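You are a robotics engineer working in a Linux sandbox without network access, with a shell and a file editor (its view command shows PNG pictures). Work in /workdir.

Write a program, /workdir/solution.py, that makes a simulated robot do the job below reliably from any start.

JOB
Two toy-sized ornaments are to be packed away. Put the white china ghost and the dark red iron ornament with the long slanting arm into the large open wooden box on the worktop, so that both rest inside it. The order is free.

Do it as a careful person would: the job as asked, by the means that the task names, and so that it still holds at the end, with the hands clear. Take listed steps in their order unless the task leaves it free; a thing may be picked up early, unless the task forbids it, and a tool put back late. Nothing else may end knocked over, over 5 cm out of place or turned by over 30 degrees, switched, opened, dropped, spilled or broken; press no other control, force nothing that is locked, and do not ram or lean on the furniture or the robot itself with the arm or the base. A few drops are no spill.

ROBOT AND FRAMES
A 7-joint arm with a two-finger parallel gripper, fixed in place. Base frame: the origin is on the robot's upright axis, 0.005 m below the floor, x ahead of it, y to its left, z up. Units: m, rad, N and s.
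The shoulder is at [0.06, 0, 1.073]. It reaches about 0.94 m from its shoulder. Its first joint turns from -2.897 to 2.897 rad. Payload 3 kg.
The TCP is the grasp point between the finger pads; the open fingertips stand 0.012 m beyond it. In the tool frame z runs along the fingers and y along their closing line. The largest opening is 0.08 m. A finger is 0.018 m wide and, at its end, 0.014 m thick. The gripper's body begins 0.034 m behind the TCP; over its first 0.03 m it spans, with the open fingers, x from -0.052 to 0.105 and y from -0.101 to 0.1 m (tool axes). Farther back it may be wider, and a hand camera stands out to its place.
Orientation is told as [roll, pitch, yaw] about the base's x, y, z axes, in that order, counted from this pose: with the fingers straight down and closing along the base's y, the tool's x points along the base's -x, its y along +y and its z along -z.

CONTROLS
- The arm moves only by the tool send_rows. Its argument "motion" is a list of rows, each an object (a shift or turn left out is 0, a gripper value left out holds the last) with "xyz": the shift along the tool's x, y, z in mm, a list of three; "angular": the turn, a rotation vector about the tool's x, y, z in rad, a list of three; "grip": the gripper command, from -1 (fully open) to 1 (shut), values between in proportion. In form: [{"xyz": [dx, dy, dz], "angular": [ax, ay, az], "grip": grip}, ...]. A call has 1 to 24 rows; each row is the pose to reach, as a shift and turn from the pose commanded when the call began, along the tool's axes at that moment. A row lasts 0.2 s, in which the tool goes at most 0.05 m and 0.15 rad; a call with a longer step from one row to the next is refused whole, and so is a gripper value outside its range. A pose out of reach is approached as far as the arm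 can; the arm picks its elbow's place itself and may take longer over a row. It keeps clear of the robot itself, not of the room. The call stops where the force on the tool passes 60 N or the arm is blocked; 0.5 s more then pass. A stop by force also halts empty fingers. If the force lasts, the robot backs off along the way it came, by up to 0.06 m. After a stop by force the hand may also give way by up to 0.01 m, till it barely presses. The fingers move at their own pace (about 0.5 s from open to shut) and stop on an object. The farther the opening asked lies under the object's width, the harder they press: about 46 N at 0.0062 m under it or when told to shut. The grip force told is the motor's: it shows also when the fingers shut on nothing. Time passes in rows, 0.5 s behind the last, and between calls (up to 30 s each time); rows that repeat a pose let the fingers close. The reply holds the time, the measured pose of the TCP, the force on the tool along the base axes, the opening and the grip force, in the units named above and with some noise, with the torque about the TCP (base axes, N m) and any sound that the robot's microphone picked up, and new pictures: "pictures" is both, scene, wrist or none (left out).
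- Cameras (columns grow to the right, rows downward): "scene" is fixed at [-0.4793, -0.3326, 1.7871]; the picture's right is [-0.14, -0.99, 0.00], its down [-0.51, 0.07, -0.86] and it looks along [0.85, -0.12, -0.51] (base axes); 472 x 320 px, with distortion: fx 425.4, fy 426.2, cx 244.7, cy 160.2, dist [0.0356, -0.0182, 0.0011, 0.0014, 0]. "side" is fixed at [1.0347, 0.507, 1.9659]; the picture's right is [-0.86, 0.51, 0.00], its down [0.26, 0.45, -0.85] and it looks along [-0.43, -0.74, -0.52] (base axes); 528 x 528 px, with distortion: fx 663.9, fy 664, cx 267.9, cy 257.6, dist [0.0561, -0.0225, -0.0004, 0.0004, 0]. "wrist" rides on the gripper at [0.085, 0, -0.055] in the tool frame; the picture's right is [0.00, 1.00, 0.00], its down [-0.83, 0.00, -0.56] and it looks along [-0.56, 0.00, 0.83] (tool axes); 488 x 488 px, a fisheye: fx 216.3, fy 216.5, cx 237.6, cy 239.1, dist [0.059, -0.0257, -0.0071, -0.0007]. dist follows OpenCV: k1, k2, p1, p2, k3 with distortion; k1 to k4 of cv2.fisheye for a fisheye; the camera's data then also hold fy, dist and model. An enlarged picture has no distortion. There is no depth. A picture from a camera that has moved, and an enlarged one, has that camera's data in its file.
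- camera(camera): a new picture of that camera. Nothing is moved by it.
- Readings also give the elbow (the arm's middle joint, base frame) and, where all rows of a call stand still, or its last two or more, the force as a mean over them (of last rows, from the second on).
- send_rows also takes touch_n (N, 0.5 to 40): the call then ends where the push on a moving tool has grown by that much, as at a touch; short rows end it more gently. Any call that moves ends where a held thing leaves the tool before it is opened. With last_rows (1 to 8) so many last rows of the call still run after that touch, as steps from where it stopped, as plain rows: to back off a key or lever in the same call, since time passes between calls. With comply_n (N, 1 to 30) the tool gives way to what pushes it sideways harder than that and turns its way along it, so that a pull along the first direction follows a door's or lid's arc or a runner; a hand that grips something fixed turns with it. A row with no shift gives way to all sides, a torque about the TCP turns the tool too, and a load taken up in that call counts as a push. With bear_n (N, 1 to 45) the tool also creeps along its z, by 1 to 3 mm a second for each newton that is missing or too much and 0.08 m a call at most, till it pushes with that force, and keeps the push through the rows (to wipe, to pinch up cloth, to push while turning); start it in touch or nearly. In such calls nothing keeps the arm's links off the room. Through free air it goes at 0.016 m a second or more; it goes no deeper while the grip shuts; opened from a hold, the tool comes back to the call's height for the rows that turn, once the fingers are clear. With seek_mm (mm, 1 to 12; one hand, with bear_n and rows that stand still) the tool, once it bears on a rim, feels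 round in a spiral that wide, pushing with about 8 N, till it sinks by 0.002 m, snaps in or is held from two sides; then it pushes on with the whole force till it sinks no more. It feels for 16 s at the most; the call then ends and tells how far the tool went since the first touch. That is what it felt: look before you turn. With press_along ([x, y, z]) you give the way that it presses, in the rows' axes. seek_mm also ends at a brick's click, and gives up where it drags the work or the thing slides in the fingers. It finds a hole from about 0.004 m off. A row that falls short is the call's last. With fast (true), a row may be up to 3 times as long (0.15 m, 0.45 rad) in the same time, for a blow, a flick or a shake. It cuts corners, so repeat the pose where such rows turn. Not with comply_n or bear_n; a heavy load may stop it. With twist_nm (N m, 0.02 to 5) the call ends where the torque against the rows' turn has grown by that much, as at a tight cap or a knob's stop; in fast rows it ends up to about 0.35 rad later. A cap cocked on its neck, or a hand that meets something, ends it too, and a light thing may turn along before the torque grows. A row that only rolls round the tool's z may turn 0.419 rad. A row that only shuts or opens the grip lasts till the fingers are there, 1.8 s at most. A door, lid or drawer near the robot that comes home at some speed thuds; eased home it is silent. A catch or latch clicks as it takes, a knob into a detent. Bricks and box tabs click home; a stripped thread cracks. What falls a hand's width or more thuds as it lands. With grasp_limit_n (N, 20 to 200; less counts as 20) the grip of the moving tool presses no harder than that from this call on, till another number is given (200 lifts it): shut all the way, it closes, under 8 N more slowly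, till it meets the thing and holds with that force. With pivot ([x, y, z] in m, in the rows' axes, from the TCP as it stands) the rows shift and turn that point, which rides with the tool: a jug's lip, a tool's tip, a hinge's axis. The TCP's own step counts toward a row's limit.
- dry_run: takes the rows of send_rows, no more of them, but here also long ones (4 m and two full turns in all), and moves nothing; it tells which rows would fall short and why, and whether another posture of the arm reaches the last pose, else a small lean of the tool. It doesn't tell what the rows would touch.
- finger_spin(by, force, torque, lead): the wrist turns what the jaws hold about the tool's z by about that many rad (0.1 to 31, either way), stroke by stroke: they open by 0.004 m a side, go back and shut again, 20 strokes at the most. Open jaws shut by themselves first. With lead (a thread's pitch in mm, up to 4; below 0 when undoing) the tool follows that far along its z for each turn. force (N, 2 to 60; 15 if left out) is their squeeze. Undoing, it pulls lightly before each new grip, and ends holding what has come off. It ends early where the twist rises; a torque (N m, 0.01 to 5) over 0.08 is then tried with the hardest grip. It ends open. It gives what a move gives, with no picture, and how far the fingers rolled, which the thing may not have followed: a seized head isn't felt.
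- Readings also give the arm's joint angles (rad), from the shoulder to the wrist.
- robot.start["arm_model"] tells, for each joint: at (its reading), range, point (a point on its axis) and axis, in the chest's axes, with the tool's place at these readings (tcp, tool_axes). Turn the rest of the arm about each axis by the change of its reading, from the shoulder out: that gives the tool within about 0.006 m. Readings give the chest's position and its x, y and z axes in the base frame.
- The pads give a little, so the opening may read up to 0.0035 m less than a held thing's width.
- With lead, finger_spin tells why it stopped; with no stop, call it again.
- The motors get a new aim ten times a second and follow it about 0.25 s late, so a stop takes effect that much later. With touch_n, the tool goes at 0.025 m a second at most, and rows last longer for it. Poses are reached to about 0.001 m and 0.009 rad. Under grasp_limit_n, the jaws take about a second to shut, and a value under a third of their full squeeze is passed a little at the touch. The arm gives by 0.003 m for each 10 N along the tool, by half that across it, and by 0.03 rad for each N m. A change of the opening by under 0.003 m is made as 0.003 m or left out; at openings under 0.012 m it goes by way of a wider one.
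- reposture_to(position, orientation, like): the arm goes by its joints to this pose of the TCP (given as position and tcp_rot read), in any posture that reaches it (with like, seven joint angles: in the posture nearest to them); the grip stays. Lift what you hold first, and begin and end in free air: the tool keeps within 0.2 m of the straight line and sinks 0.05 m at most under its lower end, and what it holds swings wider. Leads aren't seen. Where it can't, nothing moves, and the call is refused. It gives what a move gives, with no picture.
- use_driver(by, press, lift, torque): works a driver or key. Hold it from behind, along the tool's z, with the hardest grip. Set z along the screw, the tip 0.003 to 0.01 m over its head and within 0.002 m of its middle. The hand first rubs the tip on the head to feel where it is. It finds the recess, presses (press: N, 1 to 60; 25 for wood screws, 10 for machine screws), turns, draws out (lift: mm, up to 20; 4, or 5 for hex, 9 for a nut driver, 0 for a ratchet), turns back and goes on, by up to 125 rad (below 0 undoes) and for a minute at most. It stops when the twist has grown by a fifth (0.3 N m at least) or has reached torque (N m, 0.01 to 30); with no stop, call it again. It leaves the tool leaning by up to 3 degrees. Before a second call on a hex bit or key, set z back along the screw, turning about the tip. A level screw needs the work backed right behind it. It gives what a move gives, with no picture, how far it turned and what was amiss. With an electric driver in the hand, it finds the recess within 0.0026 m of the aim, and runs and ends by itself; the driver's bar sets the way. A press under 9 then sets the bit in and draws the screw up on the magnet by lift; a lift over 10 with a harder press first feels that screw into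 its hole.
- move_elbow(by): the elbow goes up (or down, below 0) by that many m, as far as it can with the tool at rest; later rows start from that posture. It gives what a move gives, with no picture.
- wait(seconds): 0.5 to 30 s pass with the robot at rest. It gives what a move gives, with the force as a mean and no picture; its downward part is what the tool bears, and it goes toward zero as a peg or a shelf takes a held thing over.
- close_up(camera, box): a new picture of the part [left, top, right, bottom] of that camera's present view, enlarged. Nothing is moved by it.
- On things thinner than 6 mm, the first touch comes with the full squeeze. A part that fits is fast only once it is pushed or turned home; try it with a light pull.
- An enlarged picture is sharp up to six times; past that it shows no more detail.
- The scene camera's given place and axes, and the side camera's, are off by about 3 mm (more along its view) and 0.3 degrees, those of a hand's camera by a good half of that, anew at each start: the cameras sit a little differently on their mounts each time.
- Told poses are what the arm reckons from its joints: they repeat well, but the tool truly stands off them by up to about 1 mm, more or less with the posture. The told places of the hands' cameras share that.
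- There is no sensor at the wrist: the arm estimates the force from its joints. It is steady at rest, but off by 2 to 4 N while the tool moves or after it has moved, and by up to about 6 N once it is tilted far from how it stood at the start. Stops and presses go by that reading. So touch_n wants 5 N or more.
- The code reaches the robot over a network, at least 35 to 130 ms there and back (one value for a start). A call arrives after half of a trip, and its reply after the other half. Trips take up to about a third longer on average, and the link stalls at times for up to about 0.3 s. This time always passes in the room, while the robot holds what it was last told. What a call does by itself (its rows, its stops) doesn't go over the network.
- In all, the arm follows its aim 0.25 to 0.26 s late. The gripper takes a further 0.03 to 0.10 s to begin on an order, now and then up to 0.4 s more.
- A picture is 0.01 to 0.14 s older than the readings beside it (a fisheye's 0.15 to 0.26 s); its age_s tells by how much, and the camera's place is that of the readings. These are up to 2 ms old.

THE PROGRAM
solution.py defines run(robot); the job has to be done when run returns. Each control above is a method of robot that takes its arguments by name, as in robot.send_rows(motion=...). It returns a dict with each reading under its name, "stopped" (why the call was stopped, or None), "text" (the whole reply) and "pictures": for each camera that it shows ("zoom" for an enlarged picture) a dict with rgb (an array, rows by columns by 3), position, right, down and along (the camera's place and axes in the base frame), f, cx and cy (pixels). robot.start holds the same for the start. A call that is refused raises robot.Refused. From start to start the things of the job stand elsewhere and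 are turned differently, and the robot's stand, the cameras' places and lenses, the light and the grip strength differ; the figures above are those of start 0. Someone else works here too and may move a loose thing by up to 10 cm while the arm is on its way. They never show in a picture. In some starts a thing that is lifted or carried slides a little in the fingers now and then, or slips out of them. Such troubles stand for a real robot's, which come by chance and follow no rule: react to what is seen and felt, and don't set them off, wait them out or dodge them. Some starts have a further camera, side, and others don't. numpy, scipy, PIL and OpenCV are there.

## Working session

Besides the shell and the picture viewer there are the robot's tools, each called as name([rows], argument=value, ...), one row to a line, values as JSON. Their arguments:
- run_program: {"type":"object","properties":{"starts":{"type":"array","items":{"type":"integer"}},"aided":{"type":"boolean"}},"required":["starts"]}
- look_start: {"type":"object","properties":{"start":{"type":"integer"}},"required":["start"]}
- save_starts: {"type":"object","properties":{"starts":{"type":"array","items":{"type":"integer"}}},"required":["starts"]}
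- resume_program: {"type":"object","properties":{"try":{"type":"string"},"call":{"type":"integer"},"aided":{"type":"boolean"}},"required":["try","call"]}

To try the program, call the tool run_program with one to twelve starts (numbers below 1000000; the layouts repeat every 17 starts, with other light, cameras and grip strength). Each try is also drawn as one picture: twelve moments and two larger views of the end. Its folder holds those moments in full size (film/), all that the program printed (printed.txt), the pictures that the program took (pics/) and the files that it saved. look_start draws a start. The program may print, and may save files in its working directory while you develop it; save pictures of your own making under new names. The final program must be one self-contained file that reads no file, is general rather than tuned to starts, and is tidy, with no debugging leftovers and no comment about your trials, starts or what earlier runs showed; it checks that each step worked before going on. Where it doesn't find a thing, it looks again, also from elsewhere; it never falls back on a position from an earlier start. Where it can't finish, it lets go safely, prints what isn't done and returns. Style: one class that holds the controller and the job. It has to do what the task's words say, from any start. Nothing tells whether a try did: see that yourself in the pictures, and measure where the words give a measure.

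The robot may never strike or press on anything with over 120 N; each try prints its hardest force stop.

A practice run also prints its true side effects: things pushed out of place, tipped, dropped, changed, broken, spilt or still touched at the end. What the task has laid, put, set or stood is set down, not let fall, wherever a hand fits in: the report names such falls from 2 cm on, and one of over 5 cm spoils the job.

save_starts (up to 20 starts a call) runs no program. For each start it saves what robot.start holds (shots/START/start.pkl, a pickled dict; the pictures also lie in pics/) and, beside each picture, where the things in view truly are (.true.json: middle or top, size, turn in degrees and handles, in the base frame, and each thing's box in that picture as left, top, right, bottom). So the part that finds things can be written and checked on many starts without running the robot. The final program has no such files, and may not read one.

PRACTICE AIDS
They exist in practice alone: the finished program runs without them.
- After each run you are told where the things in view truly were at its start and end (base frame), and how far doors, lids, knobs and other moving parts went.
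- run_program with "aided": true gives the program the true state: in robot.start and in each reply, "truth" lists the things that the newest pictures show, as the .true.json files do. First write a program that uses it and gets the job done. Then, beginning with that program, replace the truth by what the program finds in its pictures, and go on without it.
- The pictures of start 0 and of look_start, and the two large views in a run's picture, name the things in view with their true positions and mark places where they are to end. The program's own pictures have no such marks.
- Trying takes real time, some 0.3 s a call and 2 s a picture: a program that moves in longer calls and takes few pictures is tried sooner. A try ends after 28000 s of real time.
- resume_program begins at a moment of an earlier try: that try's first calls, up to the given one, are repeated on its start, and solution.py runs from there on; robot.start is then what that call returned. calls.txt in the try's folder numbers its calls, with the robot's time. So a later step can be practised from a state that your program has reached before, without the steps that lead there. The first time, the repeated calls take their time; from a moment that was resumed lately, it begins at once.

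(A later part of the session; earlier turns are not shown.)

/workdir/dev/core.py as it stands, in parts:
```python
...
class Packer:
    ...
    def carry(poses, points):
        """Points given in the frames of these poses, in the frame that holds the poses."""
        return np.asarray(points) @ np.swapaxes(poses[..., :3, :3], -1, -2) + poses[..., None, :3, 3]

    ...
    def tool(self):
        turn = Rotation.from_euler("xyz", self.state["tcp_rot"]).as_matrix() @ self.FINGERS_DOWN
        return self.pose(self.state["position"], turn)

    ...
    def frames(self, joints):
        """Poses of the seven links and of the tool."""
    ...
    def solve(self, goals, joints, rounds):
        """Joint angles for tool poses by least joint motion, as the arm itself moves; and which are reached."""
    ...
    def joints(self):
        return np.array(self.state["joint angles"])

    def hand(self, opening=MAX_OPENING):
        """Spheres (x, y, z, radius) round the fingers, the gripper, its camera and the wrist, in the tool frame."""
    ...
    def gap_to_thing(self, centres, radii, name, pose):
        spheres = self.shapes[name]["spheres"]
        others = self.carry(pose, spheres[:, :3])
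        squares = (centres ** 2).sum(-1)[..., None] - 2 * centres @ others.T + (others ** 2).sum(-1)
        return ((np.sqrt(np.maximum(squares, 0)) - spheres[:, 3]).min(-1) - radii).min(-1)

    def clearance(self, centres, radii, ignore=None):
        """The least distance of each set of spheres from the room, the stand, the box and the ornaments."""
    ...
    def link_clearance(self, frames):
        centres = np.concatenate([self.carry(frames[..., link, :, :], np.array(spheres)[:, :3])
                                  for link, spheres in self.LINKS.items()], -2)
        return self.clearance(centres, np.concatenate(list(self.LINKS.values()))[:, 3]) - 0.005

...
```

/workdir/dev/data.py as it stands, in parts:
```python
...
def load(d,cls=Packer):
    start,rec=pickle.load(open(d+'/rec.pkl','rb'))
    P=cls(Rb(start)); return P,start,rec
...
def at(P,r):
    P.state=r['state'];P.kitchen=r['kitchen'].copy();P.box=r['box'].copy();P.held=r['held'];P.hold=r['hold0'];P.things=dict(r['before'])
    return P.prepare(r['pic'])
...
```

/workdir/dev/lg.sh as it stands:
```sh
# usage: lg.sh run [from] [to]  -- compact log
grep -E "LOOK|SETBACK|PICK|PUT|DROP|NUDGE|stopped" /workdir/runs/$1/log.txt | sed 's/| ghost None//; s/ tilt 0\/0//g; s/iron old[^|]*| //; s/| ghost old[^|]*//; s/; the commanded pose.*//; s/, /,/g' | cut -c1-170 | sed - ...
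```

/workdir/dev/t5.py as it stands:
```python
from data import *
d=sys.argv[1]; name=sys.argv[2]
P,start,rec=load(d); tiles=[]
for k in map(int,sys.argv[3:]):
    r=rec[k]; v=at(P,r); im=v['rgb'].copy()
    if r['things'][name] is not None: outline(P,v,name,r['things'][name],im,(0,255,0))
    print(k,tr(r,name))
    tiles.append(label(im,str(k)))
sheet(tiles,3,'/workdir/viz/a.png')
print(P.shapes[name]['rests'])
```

View /workdir/runs/011_start29/film.png

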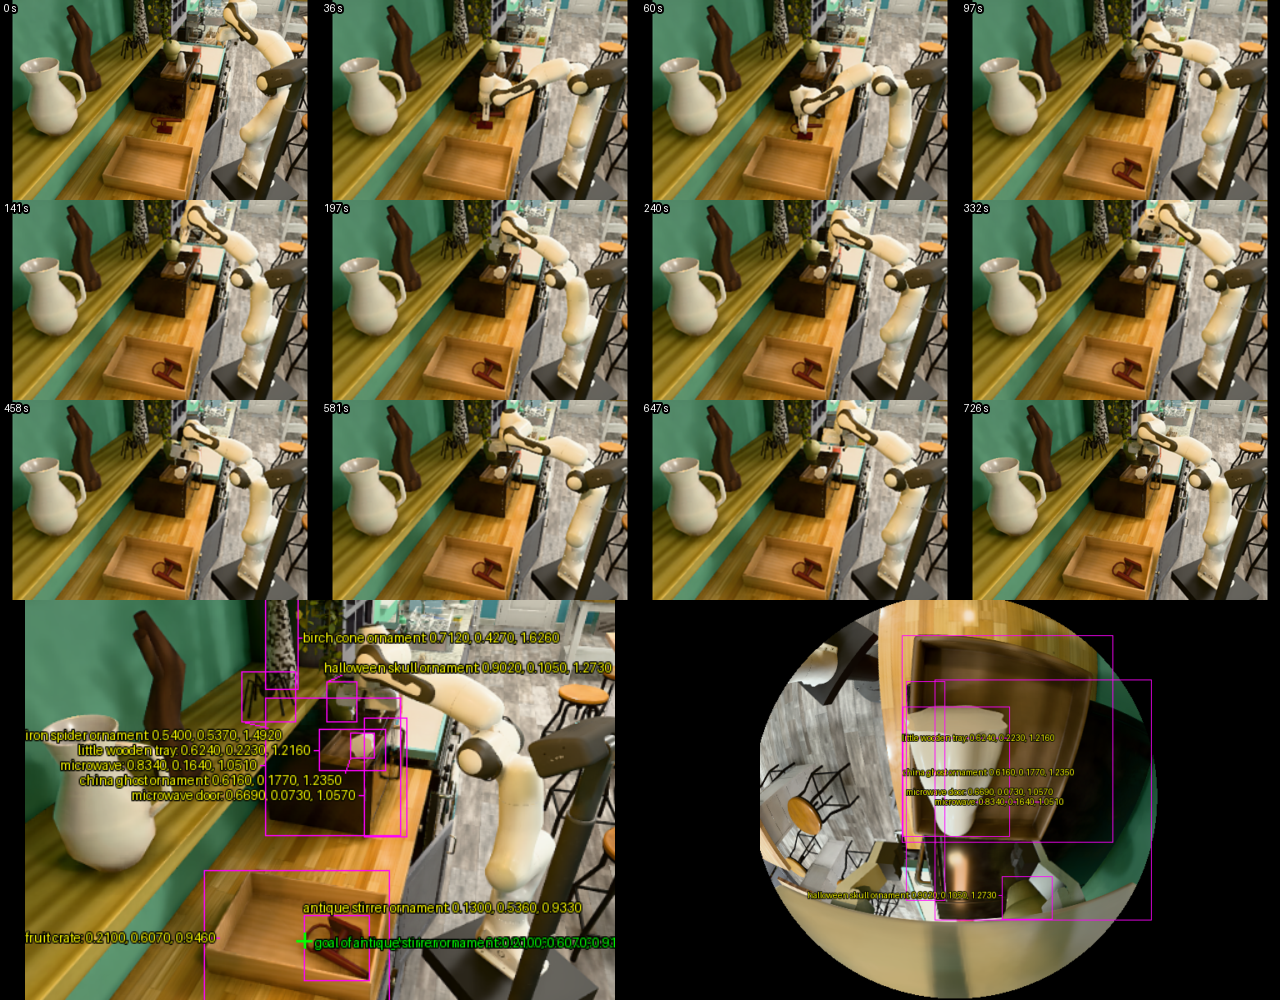

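```bash
cd /workdir/runs; bash ../dev/lg.sh 011_start29 | sed -n '/PICK ghost/,$p' | sed 's/| box.*//; s/: the force on.*//' | head -42; echo == 28;  bash ../dev/lg.sh 011_start28 | sed -n '/PUT ghost/,$p' | sed 's/| box.*//; s/: the force on.*//' | head -40
```

```text
PICK ghost lean 21 roll -0 h [0.001 0.    0.102] open 0.080 risk 0.0
  LOOK 11: ghost new q0.94 d0.20 k[0.07,-0.15,0.36] e[-3,0,2] 
  LOOK 12: ghost new q0.93 d0.16 k[0.08,-0.15,0.36] e[-1,0,-1] 
  LOOK 13: ghost new q0.92 d0.12 k[0.08,-0.15,0.36] e[0,1,-1] 
PUT ghost
DROP at [ 0.069 -0.124  0.407]
SETBACK the ghost slipped out of the fingers
  LOOK 14: ghost new q0.95 d0.33 k[0.09,-0.09,0.36] e[-3,-8,1] tilt 1/0 
PICK ghost lean 21 roll 0 h [0.001 0.001 0.102] open 0.080 risk 0.0
  LOOK 15: ghost new q0.95 d0.21 k[0.1,-0.09,0.36] e[-3,-1,0] tilt 2/0 
  LOOK 16: ghost new q0.94 d0.16 k[0.1,-0.09,0.36] e[-2,0,-1] tilt 2/0 
  LOOK 17: ghost new q0.95 d0.12 k[0.1,-0.09,0.36] e[-2,0,-1] tilt 1/0 
PUT ghost
DROP at [ 0.089 -0.063  0.405]
SETBACK the ghost slipped out of the fingers
  LOOK 18: ghost new q0.95 d0.33 k[0.07,-0.15,0.34] e[1,-3,-1] tilt 100/100 
NUDGE ghost [-0.029  0.064  0.   ] lean 22 at [-0.007  0.014  0.146] aim [0.752 0.107 1.23 ]
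  LOOK 19: ghost old q0.00 d0.22 e[1,-3,-1] tilt 100/100 
  LOOK 20: ghost new q0.95 d0.36 k[0.06,-0.08,0.34] e[-3,-2,-1] tilt 100/100 
PICK ghost lean 12 roll 3 h [ 0.003 -0.     0.065] open 0.080 risk 5.1
  LOOK 21: ghost new q0.85 d0.16 k[0.06,-0.08,0.34] e[0,0,-1] tilt 100/100 
  LOOK 22: ghost new q0.82 d0.12 k[0.06,-0.08,0.34] e[0,1,-1] tilt 100/100 
193.6 call 10 8 [0.625,0.183,1.247] F [-0.8,1.5,-1.4] w 0.08 0.0  stopped in row 9
SETBACK the hand touched something on its way to the ghost
  LOOK 23: ghost new q0.97 d0.37 k[0.06,-0.08,0.34] e[-1,0,-1] tilt 100/100 
PICK ghost lean 21 roll -5 h [ 0.003 -0.     0.064] open 0.080 risk 5.9
  LOOK 24: ghost new q0.90 d0.17 k[0.06,-0.08,0.34] e[-3,-2,1] tilt 100/100 
  LOOK 25: ghost new q0.92 d0.14 k[0.05,-0.08,0.34] e[-3,-2,-1] tilt 100/100 
223.4 call 10 8 [0.623,0.176,1.249] F [0.4,0.5,-2.8] w 0.08 0.1  stopped in row 8
SETBACK the hand touched something on its way to the ghost
  LOOK 26: ghost new q0.94 d0.22 k[0.06,-0.08,0.34] e[0,-3,2] tilt 100/100 
PICK ghost lean 12 roll 3 h [ 0.003 -0.     0.065] open 0.080 risk 5.1
  LOOK 27: ghost new q0.88 d0.16 k[0.06,-0.08,0.34] e[0,0,2] tilt 100/100 
  LOOK 28: ghost new q0.83 d0.12 k[0.06,-0.08,0.34] e[0,1,0] tilt 100/100 
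253.5 call 10 8 [0.624,0.182,1.247] F [-1.2,1.0,-1.3] w 0.08 0.1  stopped in row 9
SETBACK the hand touched something on its way to the ghost
  LOOK 29: ghost new q0.96 d0.22 k[0.05,-0.08,0.34] e[-3,-1,-1] tilt 100/100 
PICK ghost lean 12 roll 3 h [ 0.003 -0.     0.065] open 0.080 risk 4.7
  LOOK 30: ghost new q0.83 d0.16 k[0.06,-0.08,0.34] e[0,0,-2] tilt 100/100 
  LOOK 31: ghost new q0.84 d0.12 k[0.06,-0.08,0.34] e[0,1,1] tilt 100/100 
286.3 call 9 8 [0.624,0.181,1.247] F [0.0,2.0,0.1] w 0.08 0.0  stopped in row 9
SETBACK the hand touched something on its way to the ghost
== 28
PUT ghost
DROP at [0.048 0.193 0.305]
SETBACK the ghost slipped out of the fingers
  LOOK 19: iron new q0.93 d0.35 k[0.19,0.35,0.03] e[-2,-5,-4] tilt 106/106 | ghost new q0.96 d0.23 k[0.18,0.17,0.03] e[2,-3,2] tilt 100/100 
NUDGE ghost [-0.065 -0.025  0.   ] lean 22 at [ 0.003  0.03  -0.019] aim [0.499 0.663 0.964]
  LOOK 20: ghost new q0.90 d0.21 k[0.18,0.17,0.03] e[1,-1,-2] tilt 100/100 
  LOOK 21: iron new q0.92 d0.35 k[0.19,0.35,0.03] e[-2,-5,-4] tilt 106/106 | ghost new q0.95 d0.29 k[0.13,0.16,0.01] e[18,11,-23] tilt 100/100 
NUDGE ghost [-0.07  -0.001  0.   ] lean 22 at [-0.019  0.021 -0.018] aim [0.468 0.619 0.959]
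  LOOK 22: ghost new q0.92 d0.19 k[0.11,0.16,0.03] e[-1,-1,-1] tilt 100/100 
SETBACK the ghost is not where the hand expected it
  LOOK 23: ghost new q0.66 d0.23 k[0.11,0.16,0.02] e[1,-3,-5] tilt 100/100 
NUDGE ghost [-0.07  -0.001  0.   ] lean 3 at [ 0.003  0.033 -0.019] aim [0.468 0.599 0.957]
  LOOK 24: ghost new q0.91 d0.21 k[0.11,0.16,0.03] e[-1,-2,-3] tilt 100/100 
  LOOK 25: iron new q0.93 d0.33 k[0.19,0.35,0.03] e[-3,-3,-4] tilt 106/106 | ghost new q0.96 d0.27 k[0.04,0.16,0.03] e[-1,-1,0] tilt 100/100 
PICK ghost lean 21 roll 2 h [-0.004  0.001  0.091] open 0.055 risk 3.9
  LOOK 26: ghost new q0.94 d0.20 k[0.04,0.16,0.03] e[0,0,-1] tilt 100/100 
  LOOK 27: ghost new q0.94 d0.17 k[0.05,0.16,0.03] e[4,3,-2] tilt 100/100 
  LOOK 28: ghost new q0.88 d0.12 k[0.03,0.16,0.0] e[-14,-9,-23] tilt 90/100 
SETBACK the ghost is not where the hand expected it
  LOOK 29: ghost new q0.90 d0.30 k[0.05,0.16,0.03] e[1,2,5] tilt 90/100 
PICK ghost lean 21 roll -2 h [0.003 0.    0.089] open 0.080 risk 3.1
  LOOK 30: ghost new q0.90 d0.20 k[0.05,0.15,0.03] e[6,5,5] tilt 90/100 
  LOOK 31: ghost new q0.92 d0.17 k[0.06,0.15,0.03] e[8,6,1] tilt 95/100 
SETBACK the ghost is not where the hand expected it
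  LOOK 32: ghost new q0.92 d0.25 k[0.04,0.14,0.01] e[0,-12,-15] tilt 95/100 
NUDGE ghost [-0.033  0.011  0.   ] lean 3 at [-0.021  0.018 -0.02 ] aim [0.419 0.528 0.964]
  LOOK 33: ghost new q0.88 d0.22 k[0.04,0.16,0.02] e[-4,-2,-6] tilt 95/100 
SETBACK the ghost is not where the hand expected it
  LOOK 34: iron new q0.91 d0.44 k[0.19,0.35,0.03] e[0,-2,-4] tilt 106/106 | ghost new q0.97 d0.37 k[0.05,0.15,0.02] e[4,-1,-6] tilt 95/100 
PICK ghost lean 12 roll 1 h [-0.004  0.001  0.09 ] open 0.055 risk 5.0
  LOOK 35: ghost new q0.88 d0.19 k[0.05,0.15,0.03] e[3,0,-1] tilt 97/100 
  LOOK 36: ghost new q0.92 d0.17 k[0.05,0.16,0.03] e[5,3,0] tilt 96/100 
  LOOK 37: ghost new q0.72 d0.15 k[0.05,0.16,0.0] e[4,4,-17] tilt 75/100 
SETBACK the ghost is not where the hand expected it
  LOOK 38: iron new q0.91 d0.52 k[0.18,0.34,0.03] e[-3,-10,-4] tilt 106/106 | ghost new q0.96 d0.35 k[0.04,0.15,0.03] e[-2,-5,3] tilt 100/100 
PICK ghost lean 12 roll -2 h [ 0.003 -0.     0.09 ] open 0.080 risk 5.2
  LOOK 39: ghost new q0.91 d0.20 k[0.05,0.16,0.02] e[2,1,-4] tilt 100/100 
SETBACK the ghost needs another grasp
  LOOK 40: ghost new q0.94 d0.23 k[0.05,0.16,0.02] e[4,3,-4] tilt 100/100 
PICK ghost lean 21 roll -3 h [-0.004  0.     0.099] open 0.054 risk 5.9
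```

```bash
cd /workdir/dev; export OMP_NUM_THREADS=1 OPENBLAS_NUM_THREADS=1; sed -i '/^print(P.shapes/d; s/    print(k,tr(r,name))/    t=tr(r,name); print(k,t and (t["centre"],t["size"],t["yaw"],t["tilt"]))/' t5.py; python3 t5.py ../runs/011_start26 ghost 25 27 46; cp ../viz/a.png ../viz/b.png; python3 t5.py ../runs/011_start28 ghost 21 28 37; python3 -c "
import cv2,numpy as np
cv2.imwrite('../viz/a.png',np.vstack([cv2.imread('../viz/b.png'),cv2.imread('../viz/a.png')]))"; grep -B3 "^237.8" ../runs/011_start26/log.txt | cut -c1-150
```

```text
25 ([0.463, 0.134, 0.943], [0.072, 0.072, 0.13], 13.0, 100)
27 ([0.463, 0.134, 0.943], [0.072, 0.072, 0.13], 13.0, 100)
46 ([0.463, 0.134, 0.943], [0.072, 0.072, 0.13], 13.0, 100)
21 ([0.392, 0.554, 0.946], [0.072, 0.072, 0.13], -39.0, 100)
28 ([0.342, 0.509, 0.946], [0.072, 0.072, 0.13], -57.0, 100)
37 ([0.342, 0.509, 0.946], [0.072, 0.072, 0.13], -57.0, 100)
233.1 call 10 8 [0.449, 0.2, 0.975] F [1.7, -0.8, -2.7] w 0.0539 0.0  
234.2 call   [0.449, 0.2, 0.975] F [2.1, -0.6, -2.9] w 0.0539 0.2   mean force: [2.14, -0.53, -2.86]
  LOOK 27: iron old q0.00 d0.57 e[0, 0, 4] tilt 1/0 | ghost new q0.81 d0.13 k[-0.05, -0.01, 0.03] e[-1, -1, 1] tilt 100/100 | box e[3, 2, 0] tilt 0/0
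237.8 call 9 8 [0.456, 0.179, 0.946] F [1.7, 1.8, -1.4] w 0.0539 0.0  stopped in row 9: the force on the tool changed by as much as was asked; the com
```

View /workdir/viz/a.png

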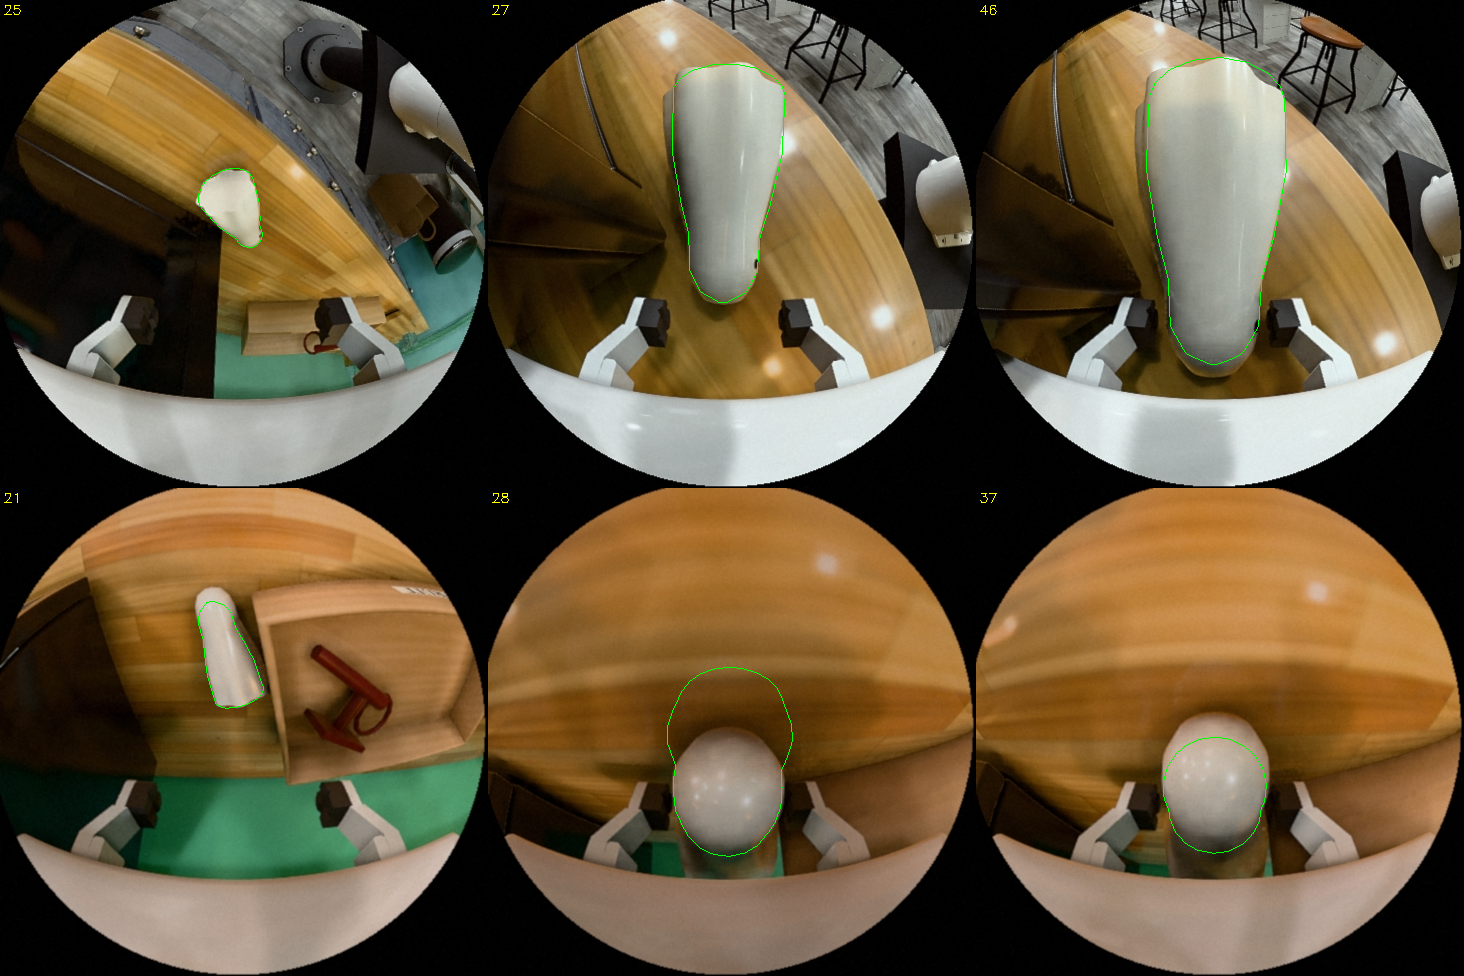

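```bash
cd /workdir/dev; export OMP_NUM_THREADS=1 OPENBLAS_NUM_THREADS=1; cat > t18.py <<'E'
from data import *
P,start,rec=load('/workdir/runs/011_start26')
for k,pos in ((27,[0.456,0.179,0.946]),(46,None)):
    r=rec[k]; at(P,r); P.things=dict(r['things'])
    T=P.tool()
    if pos: T[:3,3]=pos
    h=P.hand(0.054); c=P.carry(T,h[:,:3]); g=P.clearance(c[:,None],h[:,3:],'ghost'); gt=P.gap_to_thing(c[:,None],h[:,3:],'ghost',P.things['ghost'])
    K=np.linalg.inv(P.kitchen)
    for i in np.argsort(g)[:5]: print('room',h[i],g[i].round(3),P.carry(K,c[i:i+1])[0])
    for i in np.argsort(gt)[:3]: print('thing',h[i],gt[i].round(3))
    q=P.solve(T[None],P.joints()[None],6)[0]; print('links',P.link_clearance(P.frames(q)),q, (K@T)[:3])
print(K@P.box)
for t in rec[25]['truth']: print(t['name'],P.carry(K,[t['centre']])[0],t['size'])
E
python3 t18.py
```

```text
room [ 0.    -0.082 -0.055  0.022] 0.012 [0.065 0.034 0.08 ]
room [ 0.    -0.035  0.003  0.009] 0.015 [0.009 0.024 0.031]
room [0.    0.035 0.003 0.009] 0.017 [-0.051  0.059  0.026]
room [ 0.    -0.072 -0.084  0.034] 0.021 [0.064 0.055 0.102]
room [ 0.    -0.035 -0.009  0.009] 0.021 [0.012 0.031 0.041]
thing [ 0.    -0.035  0.003  0.009] 0.005
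thing [0.    0.035 0.003 0.009] 0.005
thing [ 0.    -0.035 -0.009  0.009] 0.009
links [0.086] [[ 1.03   0.022 -0.383  2.417 -0.699  1.117 -0.609]] [[-0.435 -0.86  -0.267 -0.02 ]
 [-0.646  0.504 -0.574  0.043]
 [ 0.628 -0.077 -0.774  0.031]]
room [ 0.    -0.035  0.003  0.009] 0.011 [0.007 0.02  0.029]
room [0.    0.035 0.003 0.009] 0.011 [-0.053  0.056  0.021]
room [ 0.    -0.082 -0.055  0.022] 0.013 [0.065 0.035 0.074]
room [ 0.    -0.035 -0.009  0.009] 0.019 [0.01  0.028 0.037]
room [ 0.     0.035 -0.009  0.009] 0.019 [-0.049  0.064  0.029]
thing [0.    0.035 0.003 0.009] 0.004
thing [ 0.    -0.035  0.003  0.009] 0.005
thing [ 0.     0.035 -0.009  0.009] 0.007
links [0.099] [[ 0.507  0.086  0.186  2.38  -0.804  1.242 -0.476]] [[-0.425 -0.851 -0.308 -0.022]
 [-0.537  0.511 -0.672  0.04 ]
 [ 0.729 -0.12  -0.674  0.027]]
[[-0.6   -0.8    0.     0.181]
 [ 0.8   -0.6    0.     0.487]
 [ 0.     0.     1.     0.   ]
 [ 0.     0.     0.     1.   ]]
china ghost ornament [-0.044  0.004  0.028] [0.072, 0.072, 0.13]
fruit crate [0.175 0.488 0.045] [0.42, 0.3, 0.09]
antique stirrer ornament [0.142 0.579 0.063] [0.07, 0.207, 0.108]Traceback (most recent call last):
  File "/workdir/dev/t18.py", line 13, in <module>
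    for t in rec[25]['truth']: print(t['name'],P.carry(K,[t['centre']])[0],t['size'])
                                                                           ~^^^^^^^^
KeyError: 'size'
```

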